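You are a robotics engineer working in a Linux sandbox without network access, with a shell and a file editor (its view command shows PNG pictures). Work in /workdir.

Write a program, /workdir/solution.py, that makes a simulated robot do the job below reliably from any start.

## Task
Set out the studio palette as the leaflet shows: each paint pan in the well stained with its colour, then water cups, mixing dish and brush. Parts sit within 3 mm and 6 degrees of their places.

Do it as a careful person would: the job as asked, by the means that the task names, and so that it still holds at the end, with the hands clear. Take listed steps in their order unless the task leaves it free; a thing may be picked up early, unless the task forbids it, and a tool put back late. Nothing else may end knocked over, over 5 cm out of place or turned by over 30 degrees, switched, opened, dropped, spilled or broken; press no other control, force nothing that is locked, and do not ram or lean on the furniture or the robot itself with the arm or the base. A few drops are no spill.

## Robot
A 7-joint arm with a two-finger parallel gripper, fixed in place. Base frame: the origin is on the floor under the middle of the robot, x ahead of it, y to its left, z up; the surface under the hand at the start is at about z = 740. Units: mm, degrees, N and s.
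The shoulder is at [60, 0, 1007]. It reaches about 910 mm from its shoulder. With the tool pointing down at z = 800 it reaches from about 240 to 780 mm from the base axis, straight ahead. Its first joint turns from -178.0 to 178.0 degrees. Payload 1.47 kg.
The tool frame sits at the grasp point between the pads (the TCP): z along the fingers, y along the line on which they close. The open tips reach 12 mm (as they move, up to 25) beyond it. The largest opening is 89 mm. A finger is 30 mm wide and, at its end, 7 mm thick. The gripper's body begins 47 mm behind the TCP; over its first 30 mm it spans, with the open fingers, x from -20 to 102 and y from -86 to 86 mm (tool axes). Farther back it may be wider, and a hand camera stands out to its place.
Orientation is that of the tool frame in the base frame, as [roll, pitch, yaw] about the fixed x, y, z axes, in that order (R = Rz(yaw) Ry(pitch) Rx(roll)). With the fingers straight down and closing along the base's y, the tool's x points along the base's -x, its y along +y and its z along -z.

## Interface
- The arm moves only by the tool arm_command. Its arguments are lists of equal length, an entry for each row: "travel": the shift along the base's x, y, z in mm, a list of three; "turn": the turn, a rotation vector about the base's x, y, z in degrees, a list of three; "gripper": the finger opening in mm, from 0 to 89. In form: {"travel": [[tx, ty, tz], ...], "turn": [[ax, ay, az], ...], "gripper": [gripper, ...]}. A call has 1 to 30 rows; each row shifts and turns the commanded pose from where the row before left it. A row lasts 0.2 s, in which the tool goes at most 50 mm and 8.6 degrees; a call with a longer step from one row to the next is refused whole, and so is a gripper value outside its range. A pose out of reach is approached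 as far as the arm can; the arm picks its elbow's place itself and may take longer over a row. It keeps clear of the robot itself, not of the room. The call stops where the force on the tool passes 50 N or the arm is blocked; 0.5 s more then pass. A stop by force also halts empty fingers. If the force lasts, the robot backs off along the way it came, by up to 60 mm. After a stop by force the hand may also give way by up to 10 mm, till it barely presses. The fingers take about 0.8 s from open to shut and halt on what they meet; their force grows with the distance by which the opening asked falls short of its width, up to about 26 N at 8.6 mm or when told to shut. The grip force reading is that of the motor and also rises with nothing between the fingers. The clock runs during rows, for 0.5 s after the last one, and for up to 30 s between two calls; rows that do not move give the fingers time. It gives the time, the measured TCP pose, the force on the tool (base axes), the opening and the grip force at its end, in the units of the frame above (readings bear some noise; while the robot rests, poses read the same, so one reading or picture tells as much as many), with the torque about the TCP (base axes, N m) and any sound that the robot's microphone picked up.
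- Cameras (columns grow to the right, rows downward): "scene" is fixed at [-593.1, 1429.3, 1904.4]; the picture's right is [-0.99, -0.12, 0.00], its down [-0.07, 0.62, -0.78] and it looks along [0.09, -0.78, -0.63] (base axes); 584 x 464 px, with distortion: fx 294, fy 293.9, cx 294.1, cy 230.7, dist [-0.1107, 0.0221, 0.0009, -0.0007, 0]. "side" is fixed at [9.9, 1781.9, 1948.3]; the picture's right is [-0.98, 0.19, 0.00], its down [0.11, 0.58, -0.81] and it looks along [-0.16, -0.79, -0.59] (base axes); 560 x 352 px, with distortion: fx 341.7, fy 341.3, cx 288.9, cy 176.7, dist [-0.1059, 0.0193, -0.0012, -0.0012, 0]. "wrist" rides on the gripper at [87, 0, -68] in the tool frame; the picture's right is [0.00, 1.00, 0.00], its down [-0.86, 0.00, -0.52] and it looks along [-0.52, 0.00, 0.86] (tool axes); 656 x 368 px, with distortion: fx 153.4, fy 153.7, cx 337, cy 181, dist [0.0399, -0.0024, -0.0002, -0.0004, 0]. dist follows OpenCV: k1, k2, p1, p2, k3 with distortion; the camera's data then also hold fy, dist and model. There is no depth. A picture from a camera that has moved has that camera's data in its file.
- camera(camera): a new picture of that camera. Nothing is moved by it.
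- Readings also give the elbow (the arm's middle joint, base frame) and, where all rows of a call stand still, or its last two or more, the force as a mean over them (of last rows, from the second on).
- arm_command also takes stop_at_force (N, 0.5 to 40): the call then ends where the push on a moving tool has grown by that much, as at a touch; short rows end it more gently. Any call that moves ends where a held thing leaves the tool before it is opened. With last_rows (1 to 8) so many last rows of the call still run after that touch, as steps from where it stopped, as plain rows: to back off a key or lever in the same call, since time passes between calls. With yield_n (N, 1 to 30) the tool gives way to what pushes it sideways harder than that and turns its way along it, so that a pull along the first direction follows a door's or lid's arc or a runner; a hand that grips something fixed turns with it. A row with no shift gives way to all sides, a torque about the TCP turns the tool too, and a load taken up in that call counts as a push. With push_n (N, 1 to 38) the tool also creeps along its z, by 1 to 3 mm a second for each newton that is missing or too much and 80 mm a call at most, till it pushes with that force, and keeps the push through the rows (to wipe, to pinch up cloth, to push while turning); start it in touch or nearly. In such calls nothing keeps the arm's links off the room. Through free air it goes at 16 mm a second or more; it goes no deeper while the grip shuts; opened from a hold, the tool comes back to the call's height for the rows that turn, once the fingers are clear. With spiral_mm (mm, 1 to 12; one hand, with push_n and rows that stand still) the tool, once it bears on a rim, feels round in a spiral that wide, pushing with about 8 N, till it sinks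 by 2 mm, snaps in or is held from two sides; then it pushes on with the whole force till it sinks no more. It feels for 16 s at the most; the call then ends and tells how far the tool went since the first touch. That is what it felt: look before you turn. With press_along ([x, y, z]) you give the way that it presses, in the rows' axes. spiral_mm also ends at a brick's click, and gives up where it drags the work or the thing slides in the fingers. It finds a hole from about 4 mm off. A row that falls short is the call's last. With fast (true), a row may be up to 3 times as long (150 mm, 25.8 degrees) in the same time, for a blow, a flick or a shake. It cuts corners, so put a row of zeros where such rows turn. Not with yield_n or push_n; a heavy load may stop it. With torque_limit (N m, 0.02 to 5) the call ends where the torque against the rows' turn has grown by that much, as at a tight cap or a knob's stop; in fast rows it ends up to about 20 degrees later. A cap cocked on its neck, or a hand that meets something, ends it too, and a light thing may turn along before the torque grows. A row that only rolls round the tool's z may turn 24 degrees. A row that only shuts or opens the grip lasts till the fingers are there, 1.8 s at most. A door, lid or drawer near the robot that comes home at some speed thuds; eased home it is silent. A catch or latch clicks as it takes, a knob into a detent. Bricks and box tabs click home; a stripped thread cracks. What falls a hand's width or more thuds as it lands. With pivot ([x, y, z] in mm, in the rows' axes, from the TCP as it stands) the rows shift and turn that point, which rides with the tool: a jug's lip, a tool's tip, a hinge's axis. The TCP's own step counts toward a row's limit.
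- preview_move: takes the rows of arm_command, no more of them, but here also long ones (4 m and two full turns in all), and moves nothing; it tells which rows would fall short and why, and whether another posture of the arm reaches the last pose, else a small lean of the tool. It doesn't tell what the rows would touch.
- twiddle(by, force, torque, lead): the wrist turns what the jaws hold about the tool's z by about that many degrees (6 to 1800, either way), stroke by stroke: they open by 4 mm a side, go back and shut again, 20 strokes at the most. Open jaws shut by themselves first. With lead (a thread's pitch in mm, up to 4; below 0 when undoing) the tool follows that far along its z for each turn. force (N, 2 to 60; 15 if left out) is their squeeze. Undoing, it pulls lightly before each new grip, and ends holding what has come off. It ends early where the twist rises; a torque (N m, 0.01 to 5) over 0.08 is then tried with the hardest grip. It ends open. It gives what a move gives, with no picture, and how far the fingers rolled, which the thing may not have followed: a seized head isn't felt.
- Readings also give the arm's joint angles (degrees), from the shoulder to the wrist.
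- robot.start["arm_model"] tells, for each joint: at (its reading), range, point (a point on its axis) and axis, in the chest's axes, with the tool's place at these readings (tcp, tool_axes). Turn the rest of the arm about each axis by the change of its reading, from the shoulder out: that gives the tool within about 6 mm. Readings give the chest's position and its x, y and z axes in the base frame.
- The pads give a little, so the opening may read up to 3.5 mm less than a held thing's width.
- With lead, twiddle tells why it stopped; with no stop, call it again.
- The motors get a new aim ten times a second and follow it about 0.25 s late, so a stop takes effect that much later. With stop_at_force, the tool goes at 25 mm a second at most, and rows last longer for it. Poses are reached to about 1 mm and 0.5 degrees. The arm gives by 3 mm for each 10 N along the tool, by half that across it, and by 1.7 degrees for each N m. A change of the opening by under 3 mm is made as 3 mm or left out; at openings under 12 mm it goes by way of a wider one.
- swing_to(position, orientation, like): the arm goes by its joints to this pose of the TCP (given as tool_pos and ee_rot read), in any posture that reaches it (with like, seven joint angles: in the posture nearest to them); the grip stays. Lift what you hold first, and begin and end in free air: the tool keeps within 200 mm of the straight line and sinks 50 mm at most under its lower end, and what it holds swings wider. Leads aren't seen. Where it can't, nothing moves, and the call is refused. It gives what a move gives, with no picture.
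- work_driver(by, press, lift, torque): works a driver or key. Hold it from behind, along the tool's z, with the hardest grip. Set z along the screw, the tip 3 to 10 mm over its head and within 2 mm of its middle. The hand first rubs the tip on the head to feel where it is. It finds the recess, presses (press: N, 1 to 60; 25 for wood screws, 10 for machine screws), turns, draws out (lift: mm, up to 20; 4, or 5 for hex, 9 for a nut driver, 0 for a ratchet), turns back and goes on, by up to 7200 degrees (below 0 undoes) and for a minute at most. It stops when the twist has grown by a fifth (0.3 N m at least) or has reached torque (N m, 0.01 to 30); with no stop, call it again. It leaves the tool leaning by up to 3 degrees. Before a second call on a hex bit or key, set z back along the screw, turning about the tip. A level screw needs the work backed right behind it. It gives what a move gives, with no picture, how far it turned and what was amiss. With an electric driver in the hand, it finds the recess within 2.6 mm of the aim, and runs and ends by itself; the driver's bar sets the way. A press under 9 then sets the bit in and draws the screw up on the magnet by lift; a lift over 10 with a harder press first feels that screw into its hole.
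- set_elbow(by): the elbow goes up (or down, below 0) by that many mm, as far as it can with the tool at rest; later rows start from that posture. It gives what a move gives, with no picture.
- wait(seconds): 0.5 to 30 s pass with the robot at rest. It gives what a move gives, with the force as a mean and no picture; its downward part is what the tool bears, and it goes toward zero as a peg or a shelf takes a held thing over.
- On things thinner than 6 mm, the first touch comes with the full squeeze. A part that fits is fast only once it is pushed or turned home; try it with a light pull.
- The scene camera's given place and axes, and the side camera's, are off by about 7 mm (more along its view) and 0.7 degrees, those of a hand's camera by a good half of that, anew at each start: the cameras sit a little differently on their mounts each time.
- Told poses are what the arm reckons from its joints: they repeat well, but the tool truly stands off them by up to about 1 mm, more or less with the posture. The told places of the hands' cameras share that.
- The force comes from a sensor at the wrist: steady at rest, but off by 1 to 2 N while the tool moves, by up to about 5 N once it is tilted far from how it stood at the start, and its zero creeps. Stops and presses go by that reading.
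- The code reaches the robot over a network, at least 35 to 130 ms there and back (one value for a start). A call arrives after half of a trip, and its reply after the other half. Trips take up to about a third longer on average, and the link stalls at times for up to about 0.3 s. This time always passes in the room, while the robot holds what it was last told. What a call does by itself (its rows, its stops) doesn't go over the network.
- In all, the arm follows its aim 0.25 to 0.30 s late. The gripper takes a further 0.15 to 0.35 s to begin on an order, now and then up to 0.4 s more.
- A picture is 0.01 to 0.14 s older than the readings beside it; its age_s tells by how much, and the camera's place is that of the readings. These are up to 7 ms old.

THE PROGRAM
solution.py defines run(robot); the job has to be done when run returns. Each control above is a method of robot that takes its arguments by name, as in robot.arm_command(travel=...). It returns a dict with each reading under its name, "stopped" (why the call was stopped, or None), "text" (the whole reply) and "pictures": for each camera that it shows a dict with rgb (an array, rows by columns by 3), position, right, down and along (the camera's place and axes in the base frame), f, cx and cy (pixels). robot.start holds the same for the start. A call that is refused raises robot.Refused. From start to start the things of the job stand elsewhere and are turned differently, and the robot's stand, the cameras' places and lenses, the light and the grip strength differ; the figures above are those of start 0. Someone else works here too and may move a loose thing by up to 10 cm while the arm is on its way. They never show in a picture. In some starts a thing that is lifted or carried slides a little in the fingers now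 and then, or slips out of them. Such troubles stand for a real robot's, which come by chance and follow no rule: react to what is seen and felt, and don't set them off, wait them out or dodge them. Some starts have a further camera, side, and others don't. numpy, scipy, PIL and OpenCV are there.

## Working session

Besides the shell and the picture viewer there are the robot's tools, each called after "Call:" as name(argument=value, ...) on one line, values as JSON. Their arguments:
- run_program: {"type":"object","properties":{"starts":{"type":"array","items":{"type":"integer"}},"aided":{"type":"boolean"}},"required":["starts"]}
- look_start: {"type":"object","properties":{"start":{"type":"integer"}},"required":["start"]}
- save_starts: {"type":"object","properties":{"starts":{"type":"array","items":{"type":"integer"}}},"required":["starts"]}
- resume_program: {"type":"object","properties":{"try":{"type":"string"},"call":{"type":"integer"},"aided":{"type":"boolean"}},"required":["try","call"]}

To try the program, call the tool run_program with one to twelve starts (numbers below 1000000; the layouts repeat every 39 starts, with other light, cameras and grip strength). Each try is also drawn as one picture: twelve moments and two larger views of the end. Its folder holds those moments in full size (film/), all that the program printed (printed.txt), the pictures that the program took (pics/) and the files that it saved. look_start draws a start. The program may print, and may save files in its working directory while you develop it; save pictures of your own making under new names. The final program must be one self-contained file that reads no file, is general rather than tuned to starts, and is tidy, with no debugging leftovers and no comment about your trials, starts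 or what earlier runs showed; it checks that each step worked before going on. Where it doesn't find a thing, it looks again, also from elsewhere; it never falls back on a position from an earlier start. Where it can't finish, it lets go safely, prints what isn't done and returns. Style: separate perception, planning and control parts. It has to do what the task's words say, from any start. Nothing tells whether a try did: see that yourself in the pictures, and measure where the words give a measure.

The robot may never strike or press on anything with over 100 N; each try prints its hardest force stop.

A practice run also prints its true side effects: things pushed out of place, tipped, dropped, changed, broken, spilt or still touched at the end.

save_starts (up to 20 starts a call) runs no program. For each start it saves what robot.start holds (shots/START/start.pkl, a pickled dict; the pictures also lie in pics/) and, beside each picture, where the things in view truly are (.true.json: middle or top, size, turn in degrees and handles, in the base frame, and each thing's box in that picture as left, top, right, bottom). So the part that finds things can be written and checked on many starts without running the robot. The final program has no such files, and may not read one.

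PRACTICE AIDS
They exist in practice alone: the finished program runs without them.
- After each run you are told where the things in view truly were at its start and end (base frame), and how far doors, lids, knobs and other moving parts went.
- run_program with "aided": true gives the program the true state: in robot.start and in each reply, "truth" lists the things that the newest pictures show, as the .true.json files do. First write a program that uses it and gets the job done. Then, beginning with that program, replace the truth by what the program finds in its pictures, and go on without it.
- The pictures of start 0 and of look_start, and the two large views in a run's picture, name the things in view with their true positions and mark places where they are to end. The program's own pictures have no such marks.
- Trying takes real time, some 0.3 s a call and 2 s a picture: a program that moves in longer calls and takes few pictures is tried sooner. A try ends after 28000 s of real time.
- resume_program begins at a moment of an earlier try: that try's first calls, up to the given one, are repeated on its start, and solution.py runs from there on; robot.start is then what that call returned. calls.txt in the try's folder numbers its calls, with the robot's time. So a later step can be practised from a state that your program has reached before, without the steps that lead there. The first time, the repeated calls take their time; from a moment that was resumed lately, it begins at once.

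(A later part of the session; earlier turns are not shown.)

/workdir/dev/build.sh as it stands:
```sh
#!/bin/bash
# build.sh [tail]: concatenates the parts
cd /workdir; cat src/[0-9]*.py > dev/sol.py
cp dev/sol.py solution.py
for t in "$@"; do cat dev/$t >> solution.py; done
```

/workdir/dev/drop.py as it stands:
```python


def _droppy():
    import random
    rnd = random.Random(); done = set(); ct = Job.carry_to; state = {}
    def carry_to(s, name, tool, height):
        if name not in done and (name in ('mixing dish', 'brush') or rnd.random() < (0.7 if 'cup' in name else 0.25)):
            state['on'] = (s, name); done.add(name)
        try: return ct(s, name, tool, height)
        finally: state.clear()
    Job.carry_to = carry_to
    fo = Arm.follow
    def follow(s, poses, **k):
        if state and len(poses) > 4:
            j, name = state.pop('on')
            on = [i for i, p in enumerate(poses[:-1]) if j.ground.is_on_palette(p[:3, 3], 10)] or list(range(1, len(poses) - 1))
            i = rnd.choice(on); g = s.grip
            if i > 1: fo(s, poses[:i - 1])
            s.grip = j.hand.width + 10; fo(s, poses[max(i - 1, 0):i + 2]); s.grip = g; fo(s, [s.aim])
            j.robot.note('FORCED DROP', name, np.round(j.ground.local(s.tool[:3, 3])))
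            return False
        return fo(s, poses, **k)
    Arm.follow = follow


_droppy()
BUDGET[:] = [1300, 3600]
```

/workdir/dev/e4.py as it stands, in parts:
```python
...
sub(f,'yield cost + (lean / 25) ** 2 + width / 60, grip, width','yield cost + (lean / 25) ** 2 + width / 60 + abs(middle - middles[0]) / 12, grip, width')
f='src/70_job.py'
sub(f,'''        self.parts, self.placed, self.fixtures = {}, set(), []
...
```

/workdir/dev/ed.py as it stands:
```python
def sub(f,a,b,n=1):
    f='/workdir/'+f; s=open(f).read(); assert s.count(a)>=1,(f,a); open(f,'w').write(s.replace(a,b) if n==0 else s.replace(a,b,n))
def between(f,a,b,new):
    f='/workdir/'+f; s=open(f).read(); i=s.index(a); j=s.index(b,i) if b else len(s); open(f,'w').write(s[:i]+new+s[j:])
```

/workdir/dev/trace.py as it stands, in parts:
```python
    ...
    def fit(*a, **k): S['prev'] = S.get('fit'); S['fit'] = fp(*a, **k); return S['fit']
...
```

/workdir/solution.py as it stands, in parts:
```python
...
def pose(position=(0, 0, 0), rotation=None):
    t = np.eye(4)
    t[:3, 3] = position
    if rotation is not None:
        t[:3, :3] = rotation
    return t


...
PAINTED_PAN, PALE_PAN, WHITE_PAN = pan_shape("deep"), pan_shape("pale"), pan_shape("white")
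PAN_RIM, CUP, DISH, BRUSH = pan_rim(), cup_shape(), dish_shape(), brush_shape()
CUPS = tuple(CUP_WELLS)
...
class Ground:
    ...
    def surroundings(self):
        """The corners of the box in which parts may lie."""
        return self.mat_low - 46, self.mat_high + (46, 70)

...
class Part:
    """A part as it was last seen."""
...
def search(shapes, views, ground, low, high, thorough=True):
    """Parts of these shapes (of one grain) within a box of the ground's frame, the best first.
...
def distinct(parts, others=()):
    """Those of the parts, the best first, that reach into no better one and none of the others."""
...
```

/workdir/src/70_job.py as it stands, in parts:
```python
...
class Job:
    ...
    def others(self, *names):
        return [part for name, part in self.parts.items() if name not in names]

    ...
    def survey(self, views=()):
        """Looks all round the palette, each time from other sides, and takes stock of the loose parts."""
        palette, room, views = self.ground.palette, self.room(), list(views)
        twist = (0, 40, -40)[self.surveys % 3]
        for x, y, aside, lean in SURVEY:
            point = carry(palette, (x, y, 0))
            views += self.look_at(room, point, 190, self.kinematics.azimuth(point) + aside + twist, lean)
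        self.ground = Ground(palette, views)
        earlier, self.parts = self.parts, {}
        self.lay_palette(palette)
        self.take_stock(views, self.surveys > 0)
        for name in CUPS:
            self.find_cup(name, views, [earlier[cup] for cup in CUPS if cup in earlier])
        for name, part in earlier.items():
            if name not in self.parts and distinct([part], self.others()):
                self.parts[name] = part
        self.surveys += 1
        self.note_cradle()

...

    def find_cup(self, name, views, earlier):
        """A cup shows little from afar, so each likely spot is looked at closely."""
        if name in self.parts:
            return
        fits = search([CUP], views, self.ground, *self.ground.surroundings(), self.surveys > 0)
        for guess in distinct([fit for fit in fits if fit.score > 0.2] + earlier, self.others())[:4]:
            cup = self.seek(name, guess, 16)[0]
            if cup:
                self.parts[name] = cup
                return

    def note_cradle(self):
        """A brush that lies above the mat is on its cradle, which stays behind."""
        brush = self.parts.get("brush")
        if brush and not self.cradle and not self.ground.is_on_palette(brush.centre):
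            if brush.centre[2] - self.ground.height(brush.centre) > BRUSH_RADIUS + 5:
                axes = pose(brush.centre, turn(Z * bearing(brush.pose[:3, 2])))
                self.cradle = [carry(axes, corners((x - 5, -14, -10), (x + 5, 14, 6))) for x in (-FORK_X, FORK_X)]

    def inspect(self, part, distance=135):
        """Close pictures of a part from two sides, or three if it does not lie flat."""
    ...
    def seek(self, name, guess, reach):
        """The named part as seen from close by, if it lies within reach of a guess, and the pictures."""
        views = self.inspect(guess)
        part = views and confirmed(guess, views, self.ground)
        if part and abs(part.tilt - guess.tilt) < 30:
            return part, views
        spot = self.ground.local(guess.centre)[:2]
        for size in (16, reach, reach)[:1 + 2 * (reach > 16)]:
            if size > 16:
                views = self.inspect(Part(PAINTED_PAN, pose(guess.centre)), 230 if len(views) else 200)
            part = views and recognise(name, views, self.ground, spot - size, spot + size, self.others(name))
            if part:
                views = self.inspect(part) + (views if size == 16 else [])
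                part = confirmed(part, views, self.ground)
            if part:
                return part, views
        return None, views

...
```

```bash
cd /workdir; cat src/30_parts.py
```

```text
# =============================================================================
# Perception: the parts
# =============================================================================

TURNED_OVER = pose(rotation=turn(Y * 180))
BUSY = 0.045
SURE = {PAINTED_PAN: 0.35, PALE_PAN: 0.24, WHITE_PAN: 0.3, CUP: 0.3, DISH: 0.33, BRUSH: 0.4}
FAINT = np.array([0.06, 0.14, 0.14])


class Part:
    """A part as it was last seen."""

    def __init__(self, shape, where, score=0.0):
        self.shape, self.pose, self.score = shape, where, score

    @property
    def centre(self):
        return self.pose[:3, 3]

    @property
    def tilt(self):
        return angle_between(self.pose[:3, 2], Z)

    def pieces(self):
        """Points on each of the part's convex pieces."""
        return [carry(self.pose, piece) for piece in self.shape.pieces]

    def overlaps(self, other):
        """Whether the two reach well into each other."""
        if np.linalg.norm(self.centre - other.centre) > self.shape.radius + other.shape.radius:
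            return False
        for a, b in ((self, other), (other, self)):
            inside = carry(inverse(a.pose) @ b.pose, np.vstack([b.shape.skin, 0.5 * b.shape.skin]))
            if (np.abs(inside) < a.shape.half * 0.75).all(1).mean() > 0.02:
                return True
        return False


def at_home(name, palette):
    return Part(SHAPES[name], palette @ HOMES[name])


def line_responses(before, middle, after, far_before, far_after):
    """How much tones sampled across a line look like a ridge, a step and an edge."""
    pale, left, right = middle[..., 3], far_before[..., 3], far_after[..., 3]
    ridge = np.minimum(pale - (left + right) / 2, 3 * (pale - np.maximum(left, right)))
    change = after - before
    return ridge, change[..., 3], np.sqrt((change[..., 0] ** 2 + change[..., 1] ** 2 + change[..., 2] ** 2) / 3)


def saturated(response, faint):
    response = np.maximum(response - faint / 4, 0)
    return response / (response + faint)


def part_marks(view, shape, where, reach):
    """Where a picture shows a part's lines: points, pixels, directions, weights, strengths."""
    weights = shape.weights_from(carry(inverse(where), view.eye), where[2, :3])
    index = np.nonzero(weights)[0]
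    if not len(index):
        return None
    points, axes = carry(where, shape.points[index]), where[:3, :3].T
    pixels, across = crossings(view, points, shape.along[index] @ axes, shape.toward[index] @ axes)
    good = view.shows(pixels + 2 * across) & view.shows(pixels - 2 * across)
    index, pixels, across = index[good], pixels[good], across[good]
    if not len(index):
        return None
    offsets = np.arange(-reach - 2.5, reach + 2.6, 0.5)
    tones = sample(view.tone, pixels[:, None] + across[:, None] * offsets[:, None])
    responses = line_responses(tones[:, 2:-6], tones[:, 4:-4], tones[:, 6:-2], tones[:, :-8], tones[:, 8:])
    looks, offsets = shape.looks[index], offsets[4:-4]
    nearness = 1 - 0.4 * (offsets / (reach + 0.5)) ** 2
    offset, height = best_peaks(np.choose(looks[:, None], responses) * nearness, offsets)
    return (shape.points[index], pixels + across * offset[:, None], across, weights[index],
            saturated(height, FAINT[looks]))


LOOSE, LEVEL = (8, 8, 8, 20, 20, 20), (8, 8, 0, 0, 0, 20)


def fit_part(shape, where, views, spread=LOOSE, reaches=(4, 3, 2, 1.5), frame=None):
    """Fits a part's pose to pictures; it may shift and turn by spread along a frame's axes."""
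    hub = pose(where[:3, 3], None if frame is None else frame[:3, :3])
    local, values = inverse(hub) @ where, np.zeros(6)
    score = 0.0
    for reach in reaches:
        marks = [(v, part_marks(v, shape, where, reach)) for v in views]
        marks = [(v, *m) for v, m in marks if m is not None]
        if not marks:
            break
        weights, strengths = (np.concatenate([m[k] for m in marks]) for k in (4, 5))

        def residuals(trial):
            moved = nudged(hub, trial) @ local
            return np.concatenate([((v.project(carry(moved, points)) - seen) * across).sum(1)
                                   for v, points, seen, across, _, _ in marks])

        values, misfit = solve(residuals, values, spread, 0.4 + reach / 4,
                               weights * strengths / (4 * shape.grain))
        where = nudged(hub, values) @ local
        met = weights * strengths / (1 + (misfit / 0.9) ** 4)
        score = float(met.sum() / (weights.sum() + 30))
    return Part(shape, where, score)


def best_views(views, point, count, slanting=False):
    """The nearest views that show the surroundings of a point, from above or from aslant."""
    around = point + ring(25, 0, 8)[0]
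    merits = []
    for view in views:
        steep = max(unit(view.eye - point)[2], 0)
        angle = steep * (1.08 - steep ** 2) if slanting else steep ** 0.5
        merits.append(view.shows(view.project(around)).mean() ** 3 * angle / np.linalg.norm(view.eye - point))
    return [views[i] for i in np.argsort(merits)[::-1][:count] if merits[i] > 0.3 * max(merits) > 0]


class Patch:
    """A piece of a picture as a camera facing it would see it, with maps of its lines."""

    WAYS = 16

    def __init__(self, view, centre, grain, half):
        sight = unit(centre - view.eye)
        right = unit(np.cross(sight, Y))
        self.axes = np.array([right, np.cross(sight, right), sight]).T
        self.eye, self.half, self.size = view.eye, half, 2 * half + 1
        self.zoom = np.linalg.norm(centre - view.eye) / grain
        fine = (np.arange(2 * self.size) - self.size + 0.5) * grain / 2
        pixels = view.project(centre + fine[None, :, None] * right + fine[:, None, None] * self.axes[:, 1])
        tone = cv2.resize(sample(view.tone, pixels), None, fx=0.5, fy=0.5, interpolation=cv2.INTER_AREA)
        self.seen = cv2.erode(view.shows(pixels[::2, ::2]).astype(np.uint8), np.ones((3, 3), np.uint8))
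        maps = []
        for way in ring(1, 0, self.WAYS)[0][:self.WAYS // 2, :2]:
            before, after, far_before, far_after = (
                cv2.warpAffine(tone, np.c_[np.eye(2), -way * d], tone.shape[:2], borderMode=cv2.BORDER_REPLICATE)
                for d in (-1, 1, -1.7, 1.7))
            maps.append(line_responses(before, tone, after, far_before, far_after))
        maps = np.array(maps).swapaxes(0, 1)
        maps = np.concatenate([maps, maps * np.float32([1, -1, 1])[:, None, None, None]], 1)
        maps -= 0.6 * np.roll(np.where([[[[0]]], [[[1]]], [[[0]]]], np.abs(maps), np.maximum(maps, 0)), self.WAYS // 4, 1)
        maps = saturated(maps, np.float32(FAINT)[:, None, None, None])
        maps = np.where(self.seen, maps * 255, 50).astype(np.uint8).reshape(-1, self.size)
        self.maps = cv2.dilate(maps, cv2.getStructuringElement(cv2.MORPH_CROSS, (3, 3))).ravel()

    def project(self, points):
        local = (points - self.eye) @ self.axes
        return local[..., :2] / local[..., 2:] * self.zoom

    def _flat(self, pixels):
        pixels = np.round(pixels).astype(np.int32)
        return pixels[..., 0] + pixels[..., 1] * self.size

    def scores(self, shape, rotations, centres, count=36):
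        """How well a shape shows in each rotation at each of that rotation's centres."""
        middle = centres.mean(1)
        weights = shape.weights_from(np.einsum("hi,hij->hj", self.eye - middle, rotations), rotations[:, 2])
        rows = np.arange(len(weights))[:, None]
        shares = (weights + 1e-6).cumsum(1)
        chosen = np.searchsorted((shares / shares[:, -1:] + rows).ravel(), rows + (np.arange(count) + 0.5) / count)
        chosen %= weights.shape[1]
        points, along, toward = (v[chosen] @ rotations.transpose(0, 2, 1)
                                 for v in (shape.points, shape.along, shape.toward))
        pixels, across = crossings(self, points + middle[:, None], along, toward)
        way = np.round(np.arctan2(across[..., 1], across[..., 0]) / (2 * np.pi) * self.WAYS) % self.WAYS
        lines = ((shape.looks[chosen] * self.WAYS + way).astype(np.int32) * self.size ** 2
                 + self._flat(pixels - self.project(middle)[:, None]))
        cells = lines[..., None] + self._flat(self.project(centres) + self.half)[:, None]
        return self.maps.take(cells, mode="clip").sum(1, dtype=np.uint16) / (255 * count)


def resting_turns(shape, downhill, rests):
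    """The rotations in which a part may lie, also leaning over a step."""
    step = min(10.0, 190 * shape.grain / shape.radius)
    level = [[turn(Z * angle) @ rest for angle in np.arange(0, period or 1, step)]
             for rest, period in shape.rests[:rests]]
    rotations = sum(level, [])
    if downhill is not None and shape is BRUSH:
        rotations += [r @ turn(Y * lean) for r in level[0] for lean in (-9, 9)]
    elif downhill is not None and shape is DISH:
        rotations += [turn(axis * 10) @ r for axis in ring(1, 0, 6)[0] for r in level[0]]
    elif downhill is not None:
        for lean, aside in ((16, -35), (16, 35), (26, 0), (36, -25), (36, 25)):
            rotations += [turn(turn(Z * aside) @ np.cross(Z, downhill) * lean) @ r for r in level[0]]
    return np.array(rotations)


def guesses(shape, patches, spot, ground, rests):
    """The few best poses of a shape within the tile round a spot."""
    step = 1.6 * shape.grain
    spots = level_grid(pose(spot, ground.frame[:3, :3]), [-7.5 * step] * 2, [8 * step] * 2, 0, step)
    spots = spots.reshape(-1, 3)
    rotations = resting_turns(shape, ground.downhill(spot, 30 * shape.grain), rests)
    centres = np.repeat(spots[None], len(rotations), 0)
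    centres[..., 2] = ground.rest_heights(shape, rotations, spots)
    if shape is BRUSH:
        rotations, centres = np.vstack([rotations] * 2), np.vstack([centres, centres + Z * CRADLE_HEIGHT])
    scores = np.mean([patch.scores(shape, rotations, centres) for patch in patches], 0)
    found = []
    for index in np.argsort(-scores.max(1))[:25]:
        where = pose(centres[index, scores[index].argmax()], rotations[index])
        if all(angle_between(where[:3, 2], other.pose[:3, 2]) > 28
               or np.linalg.norm(where[:3, 3] - other.centre) > 15 for other in found):
            found.append(Part(shape, where, scores[index].max()))
    return [part for part in found[:3] if part.score > max(0.25, found[0].score - 0.1)]


def search(shapes, views, ground, low, high, thorough=True):
    """Parts of these shapes (of one grain) within a box of the ground's frame, the best first.

    A search that is not thorough leaves out the palette and the rarer ways of lying.
    """
    grain, radius = shapes[0].grain, max(shape.radius for shape in shapes)
    tile = 16 * 1.6 * grain
    counts = np.ceil(np.subtract(high, low) / tile - 1e-6)
    first = np.add(low, high) / 2 - (counts - 1) * tile / 2
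    rough = []
    for spot in level_grid(ground.frame, first, first + (counts - 0.5) * tile, 0, tile).reshape(-1, 3):
        spot[2] = ground.height(spot) + 10
        if ground.height(spot, ground.tall) > spot[2] + 40 or (not thorough and ground.is_on_palette(spot, -5)):
            continue
        near = best_views(views, spot, 3, shapes[0] is CUP)
        around = spot + level_grid(np.eye(4), (-tile / 2,) * 2, (tile / 2 + 1,) * 2, 0, tile / 4)
        if near and np.min([pick(v.busy, v.project(around)) for v in near[:2]], 0).max() > BUSY:
            patches = [Patch(v, spot, grain, int((radius + tile * 0.75) / grain) + 4) for v in near]
            rough += [part for shape in shapes for part in guesses(shape, patches, spot, ground, 5 if thorough else 3)]
    rough.sort(key=lambda part: -part.score)
    fitted = []
    for i, part in enumerate(rough):
        rivals = [other.score for other in rough[:i] if other.shape is part.shape
                  and np.linalg.norm(other.centre - part.centre) < 0.7 * radius]
        if len(rivals) < 4 and max(rivals, default=0) < part.score + 0.12:
            fitted.append(fit_part(part.shape, part.pose, best_views(views, part.centre, 4, part.shape is CUP)))
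    return sorted(fitted, key=lambda part: -part.score)


def paint_colour(part, views, ground):
    """The colour of a pan's paint where it is well lit and free of glare, as in white light."""
    width, length, height = PAN_SIZE
    across, along = np.meshgrid(np.linspace(-0.25, 0.25, 3), np.linspace(-0.3, 0.3, 5))
    faces = [(Z, np.stack([across * width, along * length, np.full_like(along, height / 2)], -1))]
    for out, run, half in ((X, Y * length, width / 2), (Y, X * width, length / 2)):
        faces += [(side * out, side * out * half + along[..., None] * run + Z * (2.7 + across[..., None] * 4))
                  for side in (-1, 1)]
    colours = []
    for view in best_views(views, part.centre, 5):
        for normal, points in faces:
            normal = part.pose[:3, :3] @ normal
            colour, seen = view.flattened(carry(part.pose, points))
            if normal[2] > 0.6 and normal @ unit(view.eye - part.centre) > 0.35 and seen.mean() > 0.7:
                colours.append(np.median(colour[seen], 0) / ground.light(view))
    colours.sort(key=lambda colour: colour.min() / colour.max())
    return np.median(colours[:(len(colours) + 1) // 2], 0) if colours else None


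def colour_misfit(colour, name):
    """How far a colour is from the named paint, in units of the usual scatter."""
    off = np.log(colour + 20) - np.log(np.array(PAN_WELLS[name][3]) + 20.0)
    return float(np.hypot(np.linalg.norm(off - off.mean()) / 0.08, off.mean() / 0.16))


def distinct(parts, others=()):
    """Those of the parts, the best first, that reach into no better one and none of the others."""
    kept = []
    for part in parts:
        if not any(part.overlaps(other) for other in [*kept, *others]):
            kept.append(part)
    return kept


def mouth_shade(cup, views, ground):
    """How bright a cup's open end looks, or None if no picture shows it."""
    disc = carry(cup.pose, ring(10, CUP_HEIGHT / 2, 12)[0])[None]
    shades = []
    for view in views:
        colours, seen = view.flattened(disc)
        if unit(view.eye - disc[0, 0]) @ cup.pose[:3, 2] > 0.3 and seen.all():
            shades.append(np.median(colours[0] / ground.light(view)))
    return np.mean(shades) if shades else None


def settled(part, views, ground):
    """The part laid exactly on a face, if it seems to rest on one on level ground."""
    for rest, _ in part.shape.rests:
        ups = [rest[2], rest[2] * (-1, -1, 1)]
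        if part.shape.is_round:
            ups = [unit(part.pose[2, :3] * (1, 1, 0)) * np.hypot(*rest[2, :2]) + Z * rest[2, 2]]
        for up in ups:
            up = part.pose[:3, :3] @ up
            if angle_between(up, Z) < 7:
                rotation = Rotation.align_vectors([Z], [up])[0].as_matrix() @ part.pose[:3, :3]
                height = ground.rest_heights(part.shape, rotation[None], part.centre[None])[0, 0]
                level = fit_part(part.shape, pose((*part.centre[:2], height), rotation), views, LEVEL)
                is_long = part.shape.radius > 40
                if abs(height - part.centre[2]) < 4.5 and level.score > (0.9 if is_long else 0.6) * part.score:
                    return level
    return part


def likelihood(part, views, ground):
    """How much a fit's score counts, given how it lies and what its faces look like."""
    if part.shape is CUP and abs(part.tilt - 90) < 25:
        shade = mouth_shade(part, views, ground)
        return 1.0 if shade is None else float(np.interp(shade, (35, 65), (1.25, 0.6)))
    if part.shape is PALE_PAN and part.tilt > 135:
        foot = paint_colour(Part(PALE_PAN, part.pose @ TURNED_OVER), views, ground)
        if foot is not None and colour_misfit(foot, "beige") < colour_misfit(foot, "white"):
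            return 0.3
    return float(np.interp(part.tilt, (100, 112, 160, 170), (1.0, 0.7, 0.7, 0.9)))


def best_reading(shape, fits, views, ground):
    """The pose that suits a shape best, starting from rival fits of one part, also turned over."""
    views = best_views(views, fits[0].centre, 4, shape is CUP)
    starts = [fit.pose for fit in fits[:4]]
    if shape is not DISH:
        starts += [start @ TURNED_OVER for start in starts[:2]]
    readings = [fit_part(shape, start, views) for start in starts]
    best = max(readings, key=lambda reading: reading.score * likelihood(reading, views, ground))
    return settled(best, views, ground)


def name_pans(fits, names, views, ground, others):
    """Tells by their paint which of the fitted pans are the named ones."""
    pans = [pan for pan in distinct([fit for fit in fits if fit.score > 0.3], others)]
    colours = [paint_colour(pan, views, ground) for pan in pans]
    cost = np.full((len(names), len(pans) + len(names)), 6.0)
    for j, (pan, colour) in enumerate(zip(pans, colours)):
        if colour is not None:
            misfits = {name: colour_misfit(colour, name) for name in PAN_WELLS}
            for i, name in enumerate(names):
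                rivalry = misfits[name] - min(misfits.values())
                cost[i, j] = 0.6 * misfits[name] + 1.5 * rivalry + 14 * max(0.0, 0.55 - pan.score)
    named = {}
    for i, j in zip(*linear_sum_assignment(cost)):
        if j < len(pans) and cost[i, j] < 6:
            rivals = [fit for fit in fits if np.linalg.norm(fit.centre - pans[j].centre) < 12]
            named[names[i]] = best_reading(SHAPES[names[i]], rivals, views, ground)
    return named


def recognise(name, views, ground, low, high, others):
    """The named part if the pictures show it within a box of the ground's frame, or None."""
    shape = SHAPES[name]
    if shape.kind == "pan":
        fits = search([PAINTED_PAN, WHITE_PAN], views, ground, low, high)
        return name_pans(fits, [name], views, ground, others).get(name)
    fits = [fit for fit in search([shape], views, ground, low, high) if distinct([fit], others)]
    if not fits:
        return None
    rivals = [fit for fit in fits if np.linalg.norm(fit.centre - fits[0].centre) < 12]
    part = best_reading(shape, rivals, views, ground)
    return part if part.score > SURE[shape] else None


def confirmed(part, views, ground):
    """The part fitted anew if the pictures still show it about where it was, or None."""
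    found, sure = best_reading(part.shape, [part], views, ground), SURE[part.shape]
    shift = np.linalg.norm(found.centre - part.centre)
    seen_twice = part.score > sure and shift < 2.5 and angle_between(found.pose[:3, 2], part.pose[:3, 2]) < 8
    return found if shift < 8 and found.score > sure + (-0.05 if seen_twice else 0.05) else None


def off_home(name, part, palette):
    """How far a part is from its place: level distance, height and angle; the forks centre the brush."""
    home = palette @ HOMES[name]
    shift = (part.centre - home[:3, 3]) @ palette[:3, :3] * (1, 0.5 if part.shape is BRUSH else 1, 1)
    angle = angle_between(part.pose[:3, 2], home[:3, 2])
    if not part.shape.is_round:
        angle = np.hypot(angle, wrap(bearing(part.pose[:3, 0]) - bearing(home[:3, 0]), 180))
    return np.array([np.linalg.norm(shift[:2]), abs(shift[2]), angle])
```

```bash
cd /workdir; cat src/50_grips.py src/60_arm.py src/65_hand.py
```

```text
# =============================================================================
# Planning: room, grips and places
# =============================================================================


class Room:
    """What the hand has to keep clear of: the ground and the parts that lie about."""

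    def __init__(self, ground, parts=(), blocks=(), headroom=0.0):
        self.ground = ground
        self.cruise = max([ground.palette[2, 3] + 38 + headroom,
                           *(piece[:, 2].max() + 10 for part in parts for piece in part.pieces())])
        self.hub = ground.palette[:3, 3] + Z * 100
        self.heights = np.maximum(ground.floor, ground.tall)
        for points in [*blocks, *(piece for part in parts for piece in part.pieces())]:
            block = ground.paint(np.full_like(self.heights, TABLE_LEVEL), points, ground.local(points)[:, 2].max())
            np.maximum(self.heights, block, self.heights)
        self.tight, self.wide = (cv2.dilate(self.heights, cv2.getStructuringElement(cv2.MORPH_ELLIPSE, (n, n)))
                                 for n in (5, 13))

    def clearance(self, tool, opening, heights):
        points = carry(tool, hand_points(round(opening)))
        return float((points[:, 2] - self.ground.height(points, heights)).min())

    def is_open(self, tool, opening):
        return self.clearance(tool, opening, self.wide) > 6

    def risk(self, tool, width, way):
        """How close the hand comes to things when it leaves a grip along a way; inf if it touches."""
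        poses = [(tool, width), (tool, width + SLACK), (shifted(tool, way * 12), width + SLACK)]
        if min(self.clearance(*p, self.tight) for p in poses) < 1.2:
            return np.inf
        return float(np.clip((1.2 - self.clearance(tool, width + SLACK, self.wide)) / 3, 0, 1.5))

    def pulled_in(self, tool):
        """A pose brought forward from the tall things, so that the hand can turn freely."""
        excess = max(0.0, self.ground.local(tool[:3, 3])[1] - 20)
        return shifted(tool, -excess * self.ground.frame[:3, 1])

    def free_spots(self, radius):
        """Points of the mat with nothing within a radius, and how much room each has."""
        free = cv2.distanceTransform((self.heights == MAT_LEVEL).astype(np.uint8), cv2.DIST_L2, 5)
        spots = level_grid(self.ground.frame, self.ground.mat_low, self.ground.mat_high, MAT_LEVEL, 15)
        spots = spots.reshape(-1, 3)
        space = self.ground.height(spots, free) - self.ground.frame[2, 3]
        enough = space >= min(radius, space.max())
        return spots[enough], space[enough]


# How much wider than a part the fingers open round it.
SLACK = 9.0
# For each kind: middles of grips along its z, and how far past them the fingertips may reach, with costs.
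GRIPS = {"pan": ((0.0,), ((3.0, 0.0), (-1.0, 0.3), (-5.0, 0.7))),
         "cup": ((0.0,), ((6.0, 0.0), (-2.0, 0.1))),
         "dish": ((8.0,), ((3.5, 0.0), (1.0, 0.4), (-1.5, 0.8))),
         "brush": ((0.0, -22.0, 22.0, -44.0), ((6.0, 0.0), (3.5, 0.4), (1.5, 1.5)))}
# The tilt from which each kind of part, let go, surely falls on its foot.
RIGHTING = {"pan": 31.0, "cup": 21.0, "dish": 1.0, "brush": 1.0}

Plan = collections.namedtuple("Plan", "cost grip width release home")


def levelled(part):
    """A part's pose; a round one is turned about its axis till its y is level."""
    if not part.shape.is_round or part.tilt < 2:
        return part.pose
    return part.pose @ pose(rotation=turn(Z * bearing(-part.pose[2, :3])))


def grips(part):
    """Ways to hold a part: cost, the tool's pose in the part's frame and the width held."""
    kind = part.shape.kind
    if part.shape.is_round:
        closings = [(way, 2 * part.shape.half[0]) for way in ring(1, 0, 24)[0]]
    else:
        widths = list(zip((X, Y, Z), PAN_SIZE)) if kind == "pan" else [(X, TAB_SIZE[0])]
        closings = [(side * way, width) for way, width in widths for side in (-1, 1)]
    middles, depths = GRIPS[kind]
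    for (closing, width), pitch in itertools.product(closings, range(-180, 180, 15)):
        along = turn(closing * pitch) @ (X if closing[2] else -Z)
        axes = np.array([np.cross(closing, along), closing, along]).T
        lean = angle_between(part.pose[:3, :3] @ along, -Z)
        if lean > 62 or abs(part.pose[2, :3] @ closing) > 0.7:
            continue
        for middle, (depth, cost) in itertools.product(middles, depths):
            overlap = (part.shape.half / np.maximum(np.abs(along), 0.01)).min() + depth
            if overlap < 6.9 and kind == "pan" or depth < 0 and abs(along[2]) < 0.7 and kind == "cup":
                continue
            grip = pose(Z * middle + along * (depth - tip_reach(width)), axes)
            yield cost + (lean / 25) ** 2 + width / 60 + abs(middle - middles[0]) / 12, grip, width


class Planner:
    """Chooses how to grip a part and where to take it."""

    def __init__(self, kinematics, room):
        self.kinematics, self.room = kinematics, room

    def _awkwardness(self, tool):
        return (abs(self.kinematics.spin(tool)) / 150) ** 4

    def _in_reach(self, tool):
        return all(self.kinematics.posture(t) is not None for t in (tool, backed(tool, 35), shifted(tool, Z * 50)))

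    def homings(self, name, grip, width):
        """The hand's poses that put a part in its place, with their costs."""
        palette = self.room.ground.palette
        for angle in range(0, 360, 15 if SHAPES[name].is_round else 180):
            home = HOMES[name] @ pose(rotation=turn(Z * angle))
            tool = palette @ home @ grip
            lean = angle_between(tool[:3, 2], -Z)
            if lean < 31:
                outward = unit(home[:3, 3] * (1, 1, 0)) @ (home @ grip)[:3, 0]
                yield ((lean / 20) ** 2 + self._awkwardness(tool) + 0.3 * outward
                       + self.room.risk(tool, width, Z)), tool, home

    def _set_down_spots(self, part):
        spots, space = self.room.free_spots(part.shape.radius + 22)
        reach = np.linalg.norm((spots - self.kinematics.shoulder)[:, :2], axis=1)
        cost = (np.abs(reach - 480) / 80) ** 2 - np.minimum(space, 70) / 15 \
            + np.linalg.norm(spots - part.centre, axis=1) / 250
        chosen = []
        for spot in spots[np.argsort(cost)]:
            if len(chosen) < 3 and all(np.linalg.norm(spot - other) > 60 for other in chosen):
                chosen.append(spot)
        return chosen

    def set_downs(self, part, grip, width, spots=None):
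        """The hand's poses that leave a part on the mat the right way up, or nearer to it."""
        shape, held = part.shape, inverse(grip)
        leans = []
        for lean in range(-20, 61, 5):
            tilt = angle_between(hand_axes(0, lean) @ held[:3, 2], Z)
            off = abs(tilt - 90) if shape is BRUSH else tilt
            if off <= RIGHTING[shape.kind] + 0.1:
                leans.append((off / 20 + (lean / 45) ** 2, lean))
            elif part.tilt > 135 and 80 < tilt < 106:
                leans.append((3 + abs(tilt - 90) / 20 + (lean / 45) ** 2 + width / -20, lean))
        for rank, spot in enumerate(spots or self._set_down_spots(part)):
            for (cost, lean), aside in itertools.product(sorted(leans)[:3], (0, -40, 40, -80, 80)):
                rotation = hand_axes(self.kinematics.azimuth(spot) + aside, lean) @ held[:3, :3]
                yield self._on_the_mat(shape, spot, rotation, grip, width, cost + rank / 3 + abs(aside) / 100)

    def shifts(self, part, grip, width, spots=None):
        """The hand's poses that leave a part as it lies, but where there is room and an easy reach."""
        for rank, spot in enumerate(spots or self._set_down_spots(part)):
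            for aside in (0, -40, 40):
                angle = self.kinematics.azimuth(spot) - self.kinematics.azimuth(part.centre) + aside
                rotation = turn(Z * angle) @ part.pose[:3, :3]
                yield self._on_the_mat(part.shape, spot, rotation, grip, width, rank / 3 + abs(aside) / 100)

    def _on_the_mat(self, shape, spot, rotation, grip, width, cost):
        tool = pose(spot - Z * (shape.skin @ rotation[2]).min(), rotation) @ grip
        return cost + self.room.risk(tool, width, -tool[:3, 2]), tool, None

    def plans(self, name, part, aside=False):
        """Ways to take a part home, the best first, and then ways to set it down for a new grip."""
        picks = []
        for cost, grip, width in grips(part):
            tool = part.pose @ grip
            cost += self._awkwardness(tool) + self.room.risk(tool, width, -tool[:3, 2])
            if cost < np.inf:
                picks.append((cost, grip, width))
        picks.sort(key=lambda pick: pick[0])
        spots = self._set_down_spots(part)
        for ends in (lambda g, w: self.homings(name, g, w),
                     lambda g, w: self.set_downs(part, g, w, spots),
                     lambda g, w: self.shifts(part, g, w, spots))[aside:]:
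            plans, tried = [], 0
            for cost, grip, width in picks:
                options = sorted((end for end in ends(grip, width) if end[0] < np.inf), key=lambda end: end[0])
                if options and self._in_reach(part.pose @ grip):
                    reached = (end for end in options if self._in_reach(end[1]))
                    plans += [Plan(cost + more, grip, width, tool, home)
                              for more, tool, home in itertools.islice(reached, 1)]
                    tried += 1
                if tried >= 12:
                    break
            yield from sorted(plans, key=lambda plan: plan.cost)[:4]


# =============================================================================
# Control
# =============================================================================


# How far the arm may come to rest from where it is told to be.
STICKING = np.array([0.6, 0.6, 0.6, 0.35, 0.35, 0.35])


class Trouble(Exception):
    """A step did not work out; the job may try it again another way."""


class Lost(Trouble):
    """A part is nowhere to be seen."""


class Arm:
    """Moves the tool and keeps track of where it is told to be and where it is."""

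    def __init__(self, robot):
        self.robot = robot
        self.kinematics = Kinematics(robot.start)
        self.mount = Mount(robot.start["pictures"]["wrist"], reading_pose(robot.start))
        self.grip = OPEN
        self.load = np.zeros((1, 3))
        self._note(robot.start)
        self.aim = self.tool

    def _note(self, reading):
        self.tool = reading_pose(reading)
        self.opening = float(reading["width"])
        self.joints = np.array(reading["joint angles"], float)
        self.force = np.array(reading["contact_force"], float)

    def _rows(self, poses):
        steps = list(zip([self.aim] + poses, poses))
        return {"travel": [(b[:3, 3] - a[:3, 3]).tolist() for a, b in steps],
                "turn": [turn_vector(b[:3, :3] @ a[:3, :3].T).tolist() for a, b in steps],
                "gripper": [float(self.grip)] * len(poses)}

    def follow(self, poses, **options):
        """Runs through the poses; tells whether the last one was reached."""
        for first in range(0, len(poses), 30):
            rows = poses[first:first + 30]
            reading = self.robot.arm_command(**self._rows(rows), **options)
            self._note(reading)
            self.aim = nearest_on([self.aim] + rows, self.tool) if reading["stopped"] else rows[-1]
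            off = difference(self.aim, self.tool)
            if not options:
                self.aim = nudged(self.aim, off - np.clip(off, -STICKING, STICKING))
            if reading["stopped"] or np.abs(off).max() > 5:
                return False
        return True

    def can_follow(self, poses):
        stride = len(poses) // 29 + 1
        poses = poses[::-1][::stride][::-1]
        try:
            return "would fall short" not in self.robot.preview_move(**self._rows(poses))["text"]
        except self.robot.Refused:
            return False

    def move(self, target, step=44.0, **options):
        return self.follow(between(self.aim, target, step), **options)

        self.grip = float(np.clip(opening, 0, OPEN))
        self.follow([self.aim])

    def swing(self, target):
        """Goes by the joints into the elbow-up posture of a pose."""
        joints = self.kinematics.posture(target)
        if joints is None:
            return False
        angles = Rotation.from_matrix(target[:3, :3]).as_euler("xyz", degrees=True)
        try:
            reading = self.robot.swing_to(position=target[:3, 3].tolist(),
                                          orientation=angles.tolist(), like=joints.tolist())
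        except self.robot.Refused:
            return False
        self._note(reading)
        there = np.linalg.norm(self.tool[:3, 3] - target[:3, 3]) < 3
        self.aim = target if there else self.tool
        return bool(there)

    def feel(self, target, step, force, slow=15.0):
        """Creeps to a pose, the last stretch in small steps; tells whether it got there without a touch."""
        back = self.aim[:3, 3] - target[:3, 3]
        if np.linalg.norm(back) < slow + 5:
            return self.move(target, step, stop_at_force=force)
        near = shifted(target, unit(back) * slow)
        return self.follow(between(self.aim, near, 5) + between(near, target, step), stop_at_force=force)

    def raised(self, tool, floor):
        """A pose lifted till the hand and what it holds are above a floor."""
        lowest = min(lowest_point(tool, self.grip), carry(tool, self.load)[:, 2].min())
        return shifted(tool, Z * max(0.0, floor - lowest))

    def _routes(self, target, room):
        """Ways up, across and down to a target: straight, or turning well away from tall things."""
        first, last = self.raised(self.aim, room.cruise), self.raised(target, room.cruise)
        for start, end in ((first, last), (room.pulled_in(first), room.pulled_in(last))):
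            across = [self.raised(t, room.cruise) for t in self.kinematics.glide(start, end, self.joints)]
            if all(room.is_open(t, self.grip) for t in across[:-1]) or start is not first:
                poses = [self.aim]
                for waypoint in [first, start, *across, last, target]:
                    if np.abs(difference(poses[-1], waypoint)).max() > 0.05:
                        poses += between(poses[-1], waypoint, 48.0)
                yield poses[1:] or [target]

    def _glide(self, target, room, then):
        for poses in self._routes(target, room):
            if self.can_follow(poses + list(then)):
                if not self.follow(poses):
                    raise Trouble("the arm was stopped on its way")
                return True
        return False

    def travel(self, target, room, then=()):
        """Goes to a target from which the further poses are in reach; tells whether it could.

        Where the straight way would cramp the arm, it first changes posture over the palette.
        """
        freedom = self.kinematics.freedom
        if freedom(self.joints) > 1 and self._glide(target, room, then) and freedom(self.joints) > 0.35:
            return True
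        for share in (0.5, 0.8, 0.0):
            spot = room.hub + (target[:3, 3] - room.hub) * (share, share, 0)
            twist = self.kinematics.azimuth(spot) - self.kinematics.azimuth(target[:3, 3])
            over = room.pulled_in(self.raised(pose(spot, turn(Z * twist) @ target[:3, :3]), room.cruise + 55))
            if self.kinematics.posture(over) is None:
                continue
            self.move(self.raised(self.aim, room.cruise))
            self.move(room.pulled_in(self.raised(self.aim, room.cruise + 55)))
            if self.swing(over) and self._glide(target, room, then):
                return True
        return self._glide(target, room, then)

    def look(self):
        picture = self.robot.camera(camera="wrist")["pictures"]["wrist"]
        return View(picture, self.tool, self.opening, self.mount)


class Hand:
    """Takes, carries and lets go of parts, checking each step."""

    def __init__(self, arm):
        self.arm = arm
        self.shape = self.held = None
        self.width = OPEN

    def part(self):
        """The part in the fingers."""
        return Part(self.shape, self.arm.tool @ self.held)

    def is_holding(self):
        return self.held is not None and abs(self.arm.opening - self.width + 1.5) < 4

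    def check_hold(self):
        if not self.is_holding():
            raise Trouble("the part is not in the fingers")

    def take(self, part, grip, width):
        """From just behind a grip, goes round the part, shuts the fingers and lifts it."""
        arm, tool = self.arm, part.pose @ grip
        arm.move(backed(tool, HOVER - 6))
        if not arm.feel(tool, 2.5, 4, 10):
            arm.move(backed(tool, HOVER))
            raise Trouble("the fingers met something")
        seen = inverse(arm.tool) @ part.pose
        arm.set_grip(max(0.0, width - 12))
        self.shape, self.width = part.shape, width
        self.held = pose(seen[:3, 3] * (1, 0, 1) + Y * inverse(grip)[1, 3], inverse(grip)[:3, :3])
        arm.load = carry(self.held, part.shape.skin)
        self.check_hold()
        arm.move(shifted(arm.aim, Z * 20), 10)
        self.check_hold()

    def look(self):
        """A picture, by which the part's pose in the fingers is brought up to date."""
        view, where = self.arm.look(), self.part().pose
        near = view.above(carry(where, Z * self.shape.half[2])) if self.shape.kind == "pan" else view
        firm = fit_part(self.shape, where, [near], HELD_FAST, (2, 1.5), view.tool)
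        slid = fit_part(self.shape, where, [near], SLID, (8, 6, 4, 3, 2, 1.5), view.tool)
        best = slid if slid.score > 1.2 * firm.score + 0.05 else firm
        if best.score > 0.2:
            self.held = inverse(view.tool) @ best.pose
        return view

    def lower(self, seated):
        """Lowers the part to a pose of the hand; gives how far above that it came to bear.

        A part that stops with its bevel in the well's mouth is pushed on gently.
        """
        for step, force in ((1.5, 4), (0.8, 9)):
            self.arm.feel(shifted(seated, -Z * 0.8), step, force)
            short = self.arm.tool[2, 3] - seated[2, 3]
            if not 2.5 < short < WELL_DEPTH - 0.5:
                break
        return short

    def jiggle(self, seated):
        """Feels round for the well's mouth; gives how far the part then is above its seat."""
        self.arm.follow([self.arm.aim], push_n=8, spiral_mm=3.5, press_along=[0.0, 0.0, -1.0])
        self.arm.aim = self.arm.tool
        return self.arm.tool[2, 3] - seated[2, 3]

    def let_go(self, way):
        """Opens the fingers a little and draws back; gives the part as it was left."""
        arm, part = self.arm, self.part()
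        arm.set_grip(self.width + SLACK)
        self.held, arm.load = None, np.zeros((1, 3))
        arm.move(shifted(arm.aim, way * 12), 6)
        arm.move(shifted(arm.aim, way * (HOVER - 12)))
        return part


HOVER = 34.0
HELD_FAST, SLID = (0.5, 0, 0.2, 0, 0.3, 0), (1.5, 0.3, 4, 0.5, 3, 0.5)
```

```bash
cd /workdir/dev; cat > e.py <<'E'
from ed import *
f='src/70_job.py'
sub(f,'''        for size in (16, reach, reach)[:1 + 2 * (reach > 16)]:
            if size > 16:
                views = self.inspect(Part(PAINTED_PAN, pose(guess.centre)), 230 if len(views) else 200)
''','''        for size, distance in ((16, None), (reach, 200), (reach, 240))[:1 + 2 * (reach > 16)]:
            if distance:
                views = self.inspect(Part(PAINTED_PAN, pose(guess.centre)), distance)
''')
sub(f,'''        for name in CUPS:
            self.find_cup(name, views, [earlier[cup] for cup in CUPS if cup in earlier])
''','''        self.find_cups(views, [earlier[cup] for cup in CUPS if cup in earlier])
''')
between(f,'    def find_cup(self','    def note_cradle','''    def find_cups(self, views, earlier):
        """A cup shows little from afar, so each likely spot is looked at closely."""
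        missing = [name for name in CUPS if name not in self.parts]
        fits = missing and search([CUP], views, self.ground, *self.ground.surroundings(), self.surveys > 0)
        for guess in distinct([fit for fit in fits if fit.score > 0.2] + earlier, self.others())[:6]:
            if missing and distinct([guess], self.others()):
                cup = self.seek(missing[0], guess, 16)[0]
                if cup and distinct([cup], self.others()):
                    self.parts[missing.pop(0)] = cup

''')
E
python3 e.py; grep -n "def find_cups" -A12 ../src/70_job.py; ./build.sh log.py trace.py drop.py; python3 -c "import ast;ast.parse(open('/workdir/solution.py').read())"; cat ed.py
```

```text
146:    def find_cups(self, views, earlier):
147-        """A cup shows little from afar, so each likely spot is looked at closely."""
148-        missing = [name for name in CUPS if name not in self.parts]
149-        fits = missing and search([CUP], views, self.ground, *self.ground.surroundings(), self.surveys > 0)
150-        for guess in distinct([fit for fit in fits if fit.score > 0.2] + earlier, self.others())[:6]:
151-            if missing and distinct([guess], self.others()):
152-                cup = self.seek(missing[0], guess, 16)[0]
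153-                if cup and distinct([cup], self.others()):
154-                    self.parts[missing.pop(0)] = cup
155-
156-    def note_cradle(self):
157-        """A brush that lies above the mat is on its cradle, which stays behind."""
158-        brush = self.parts.get("brush")
def sub(f,a,b,n=1):
    f='/workdir/'+f; s=open(f).read(); assert s.count(a)>=1,(f,a); open(f,'w').write(s.replace(a,b) if n==0 else s.replace(a,b,n))
def between(f,a,b,new):
    f='/workdir/'+f; s=open(f).read(); i=s.index(a); j=s.index(b,i) if b else len(s); open(f,'w').write(s[:i]+new+s[j:])
```

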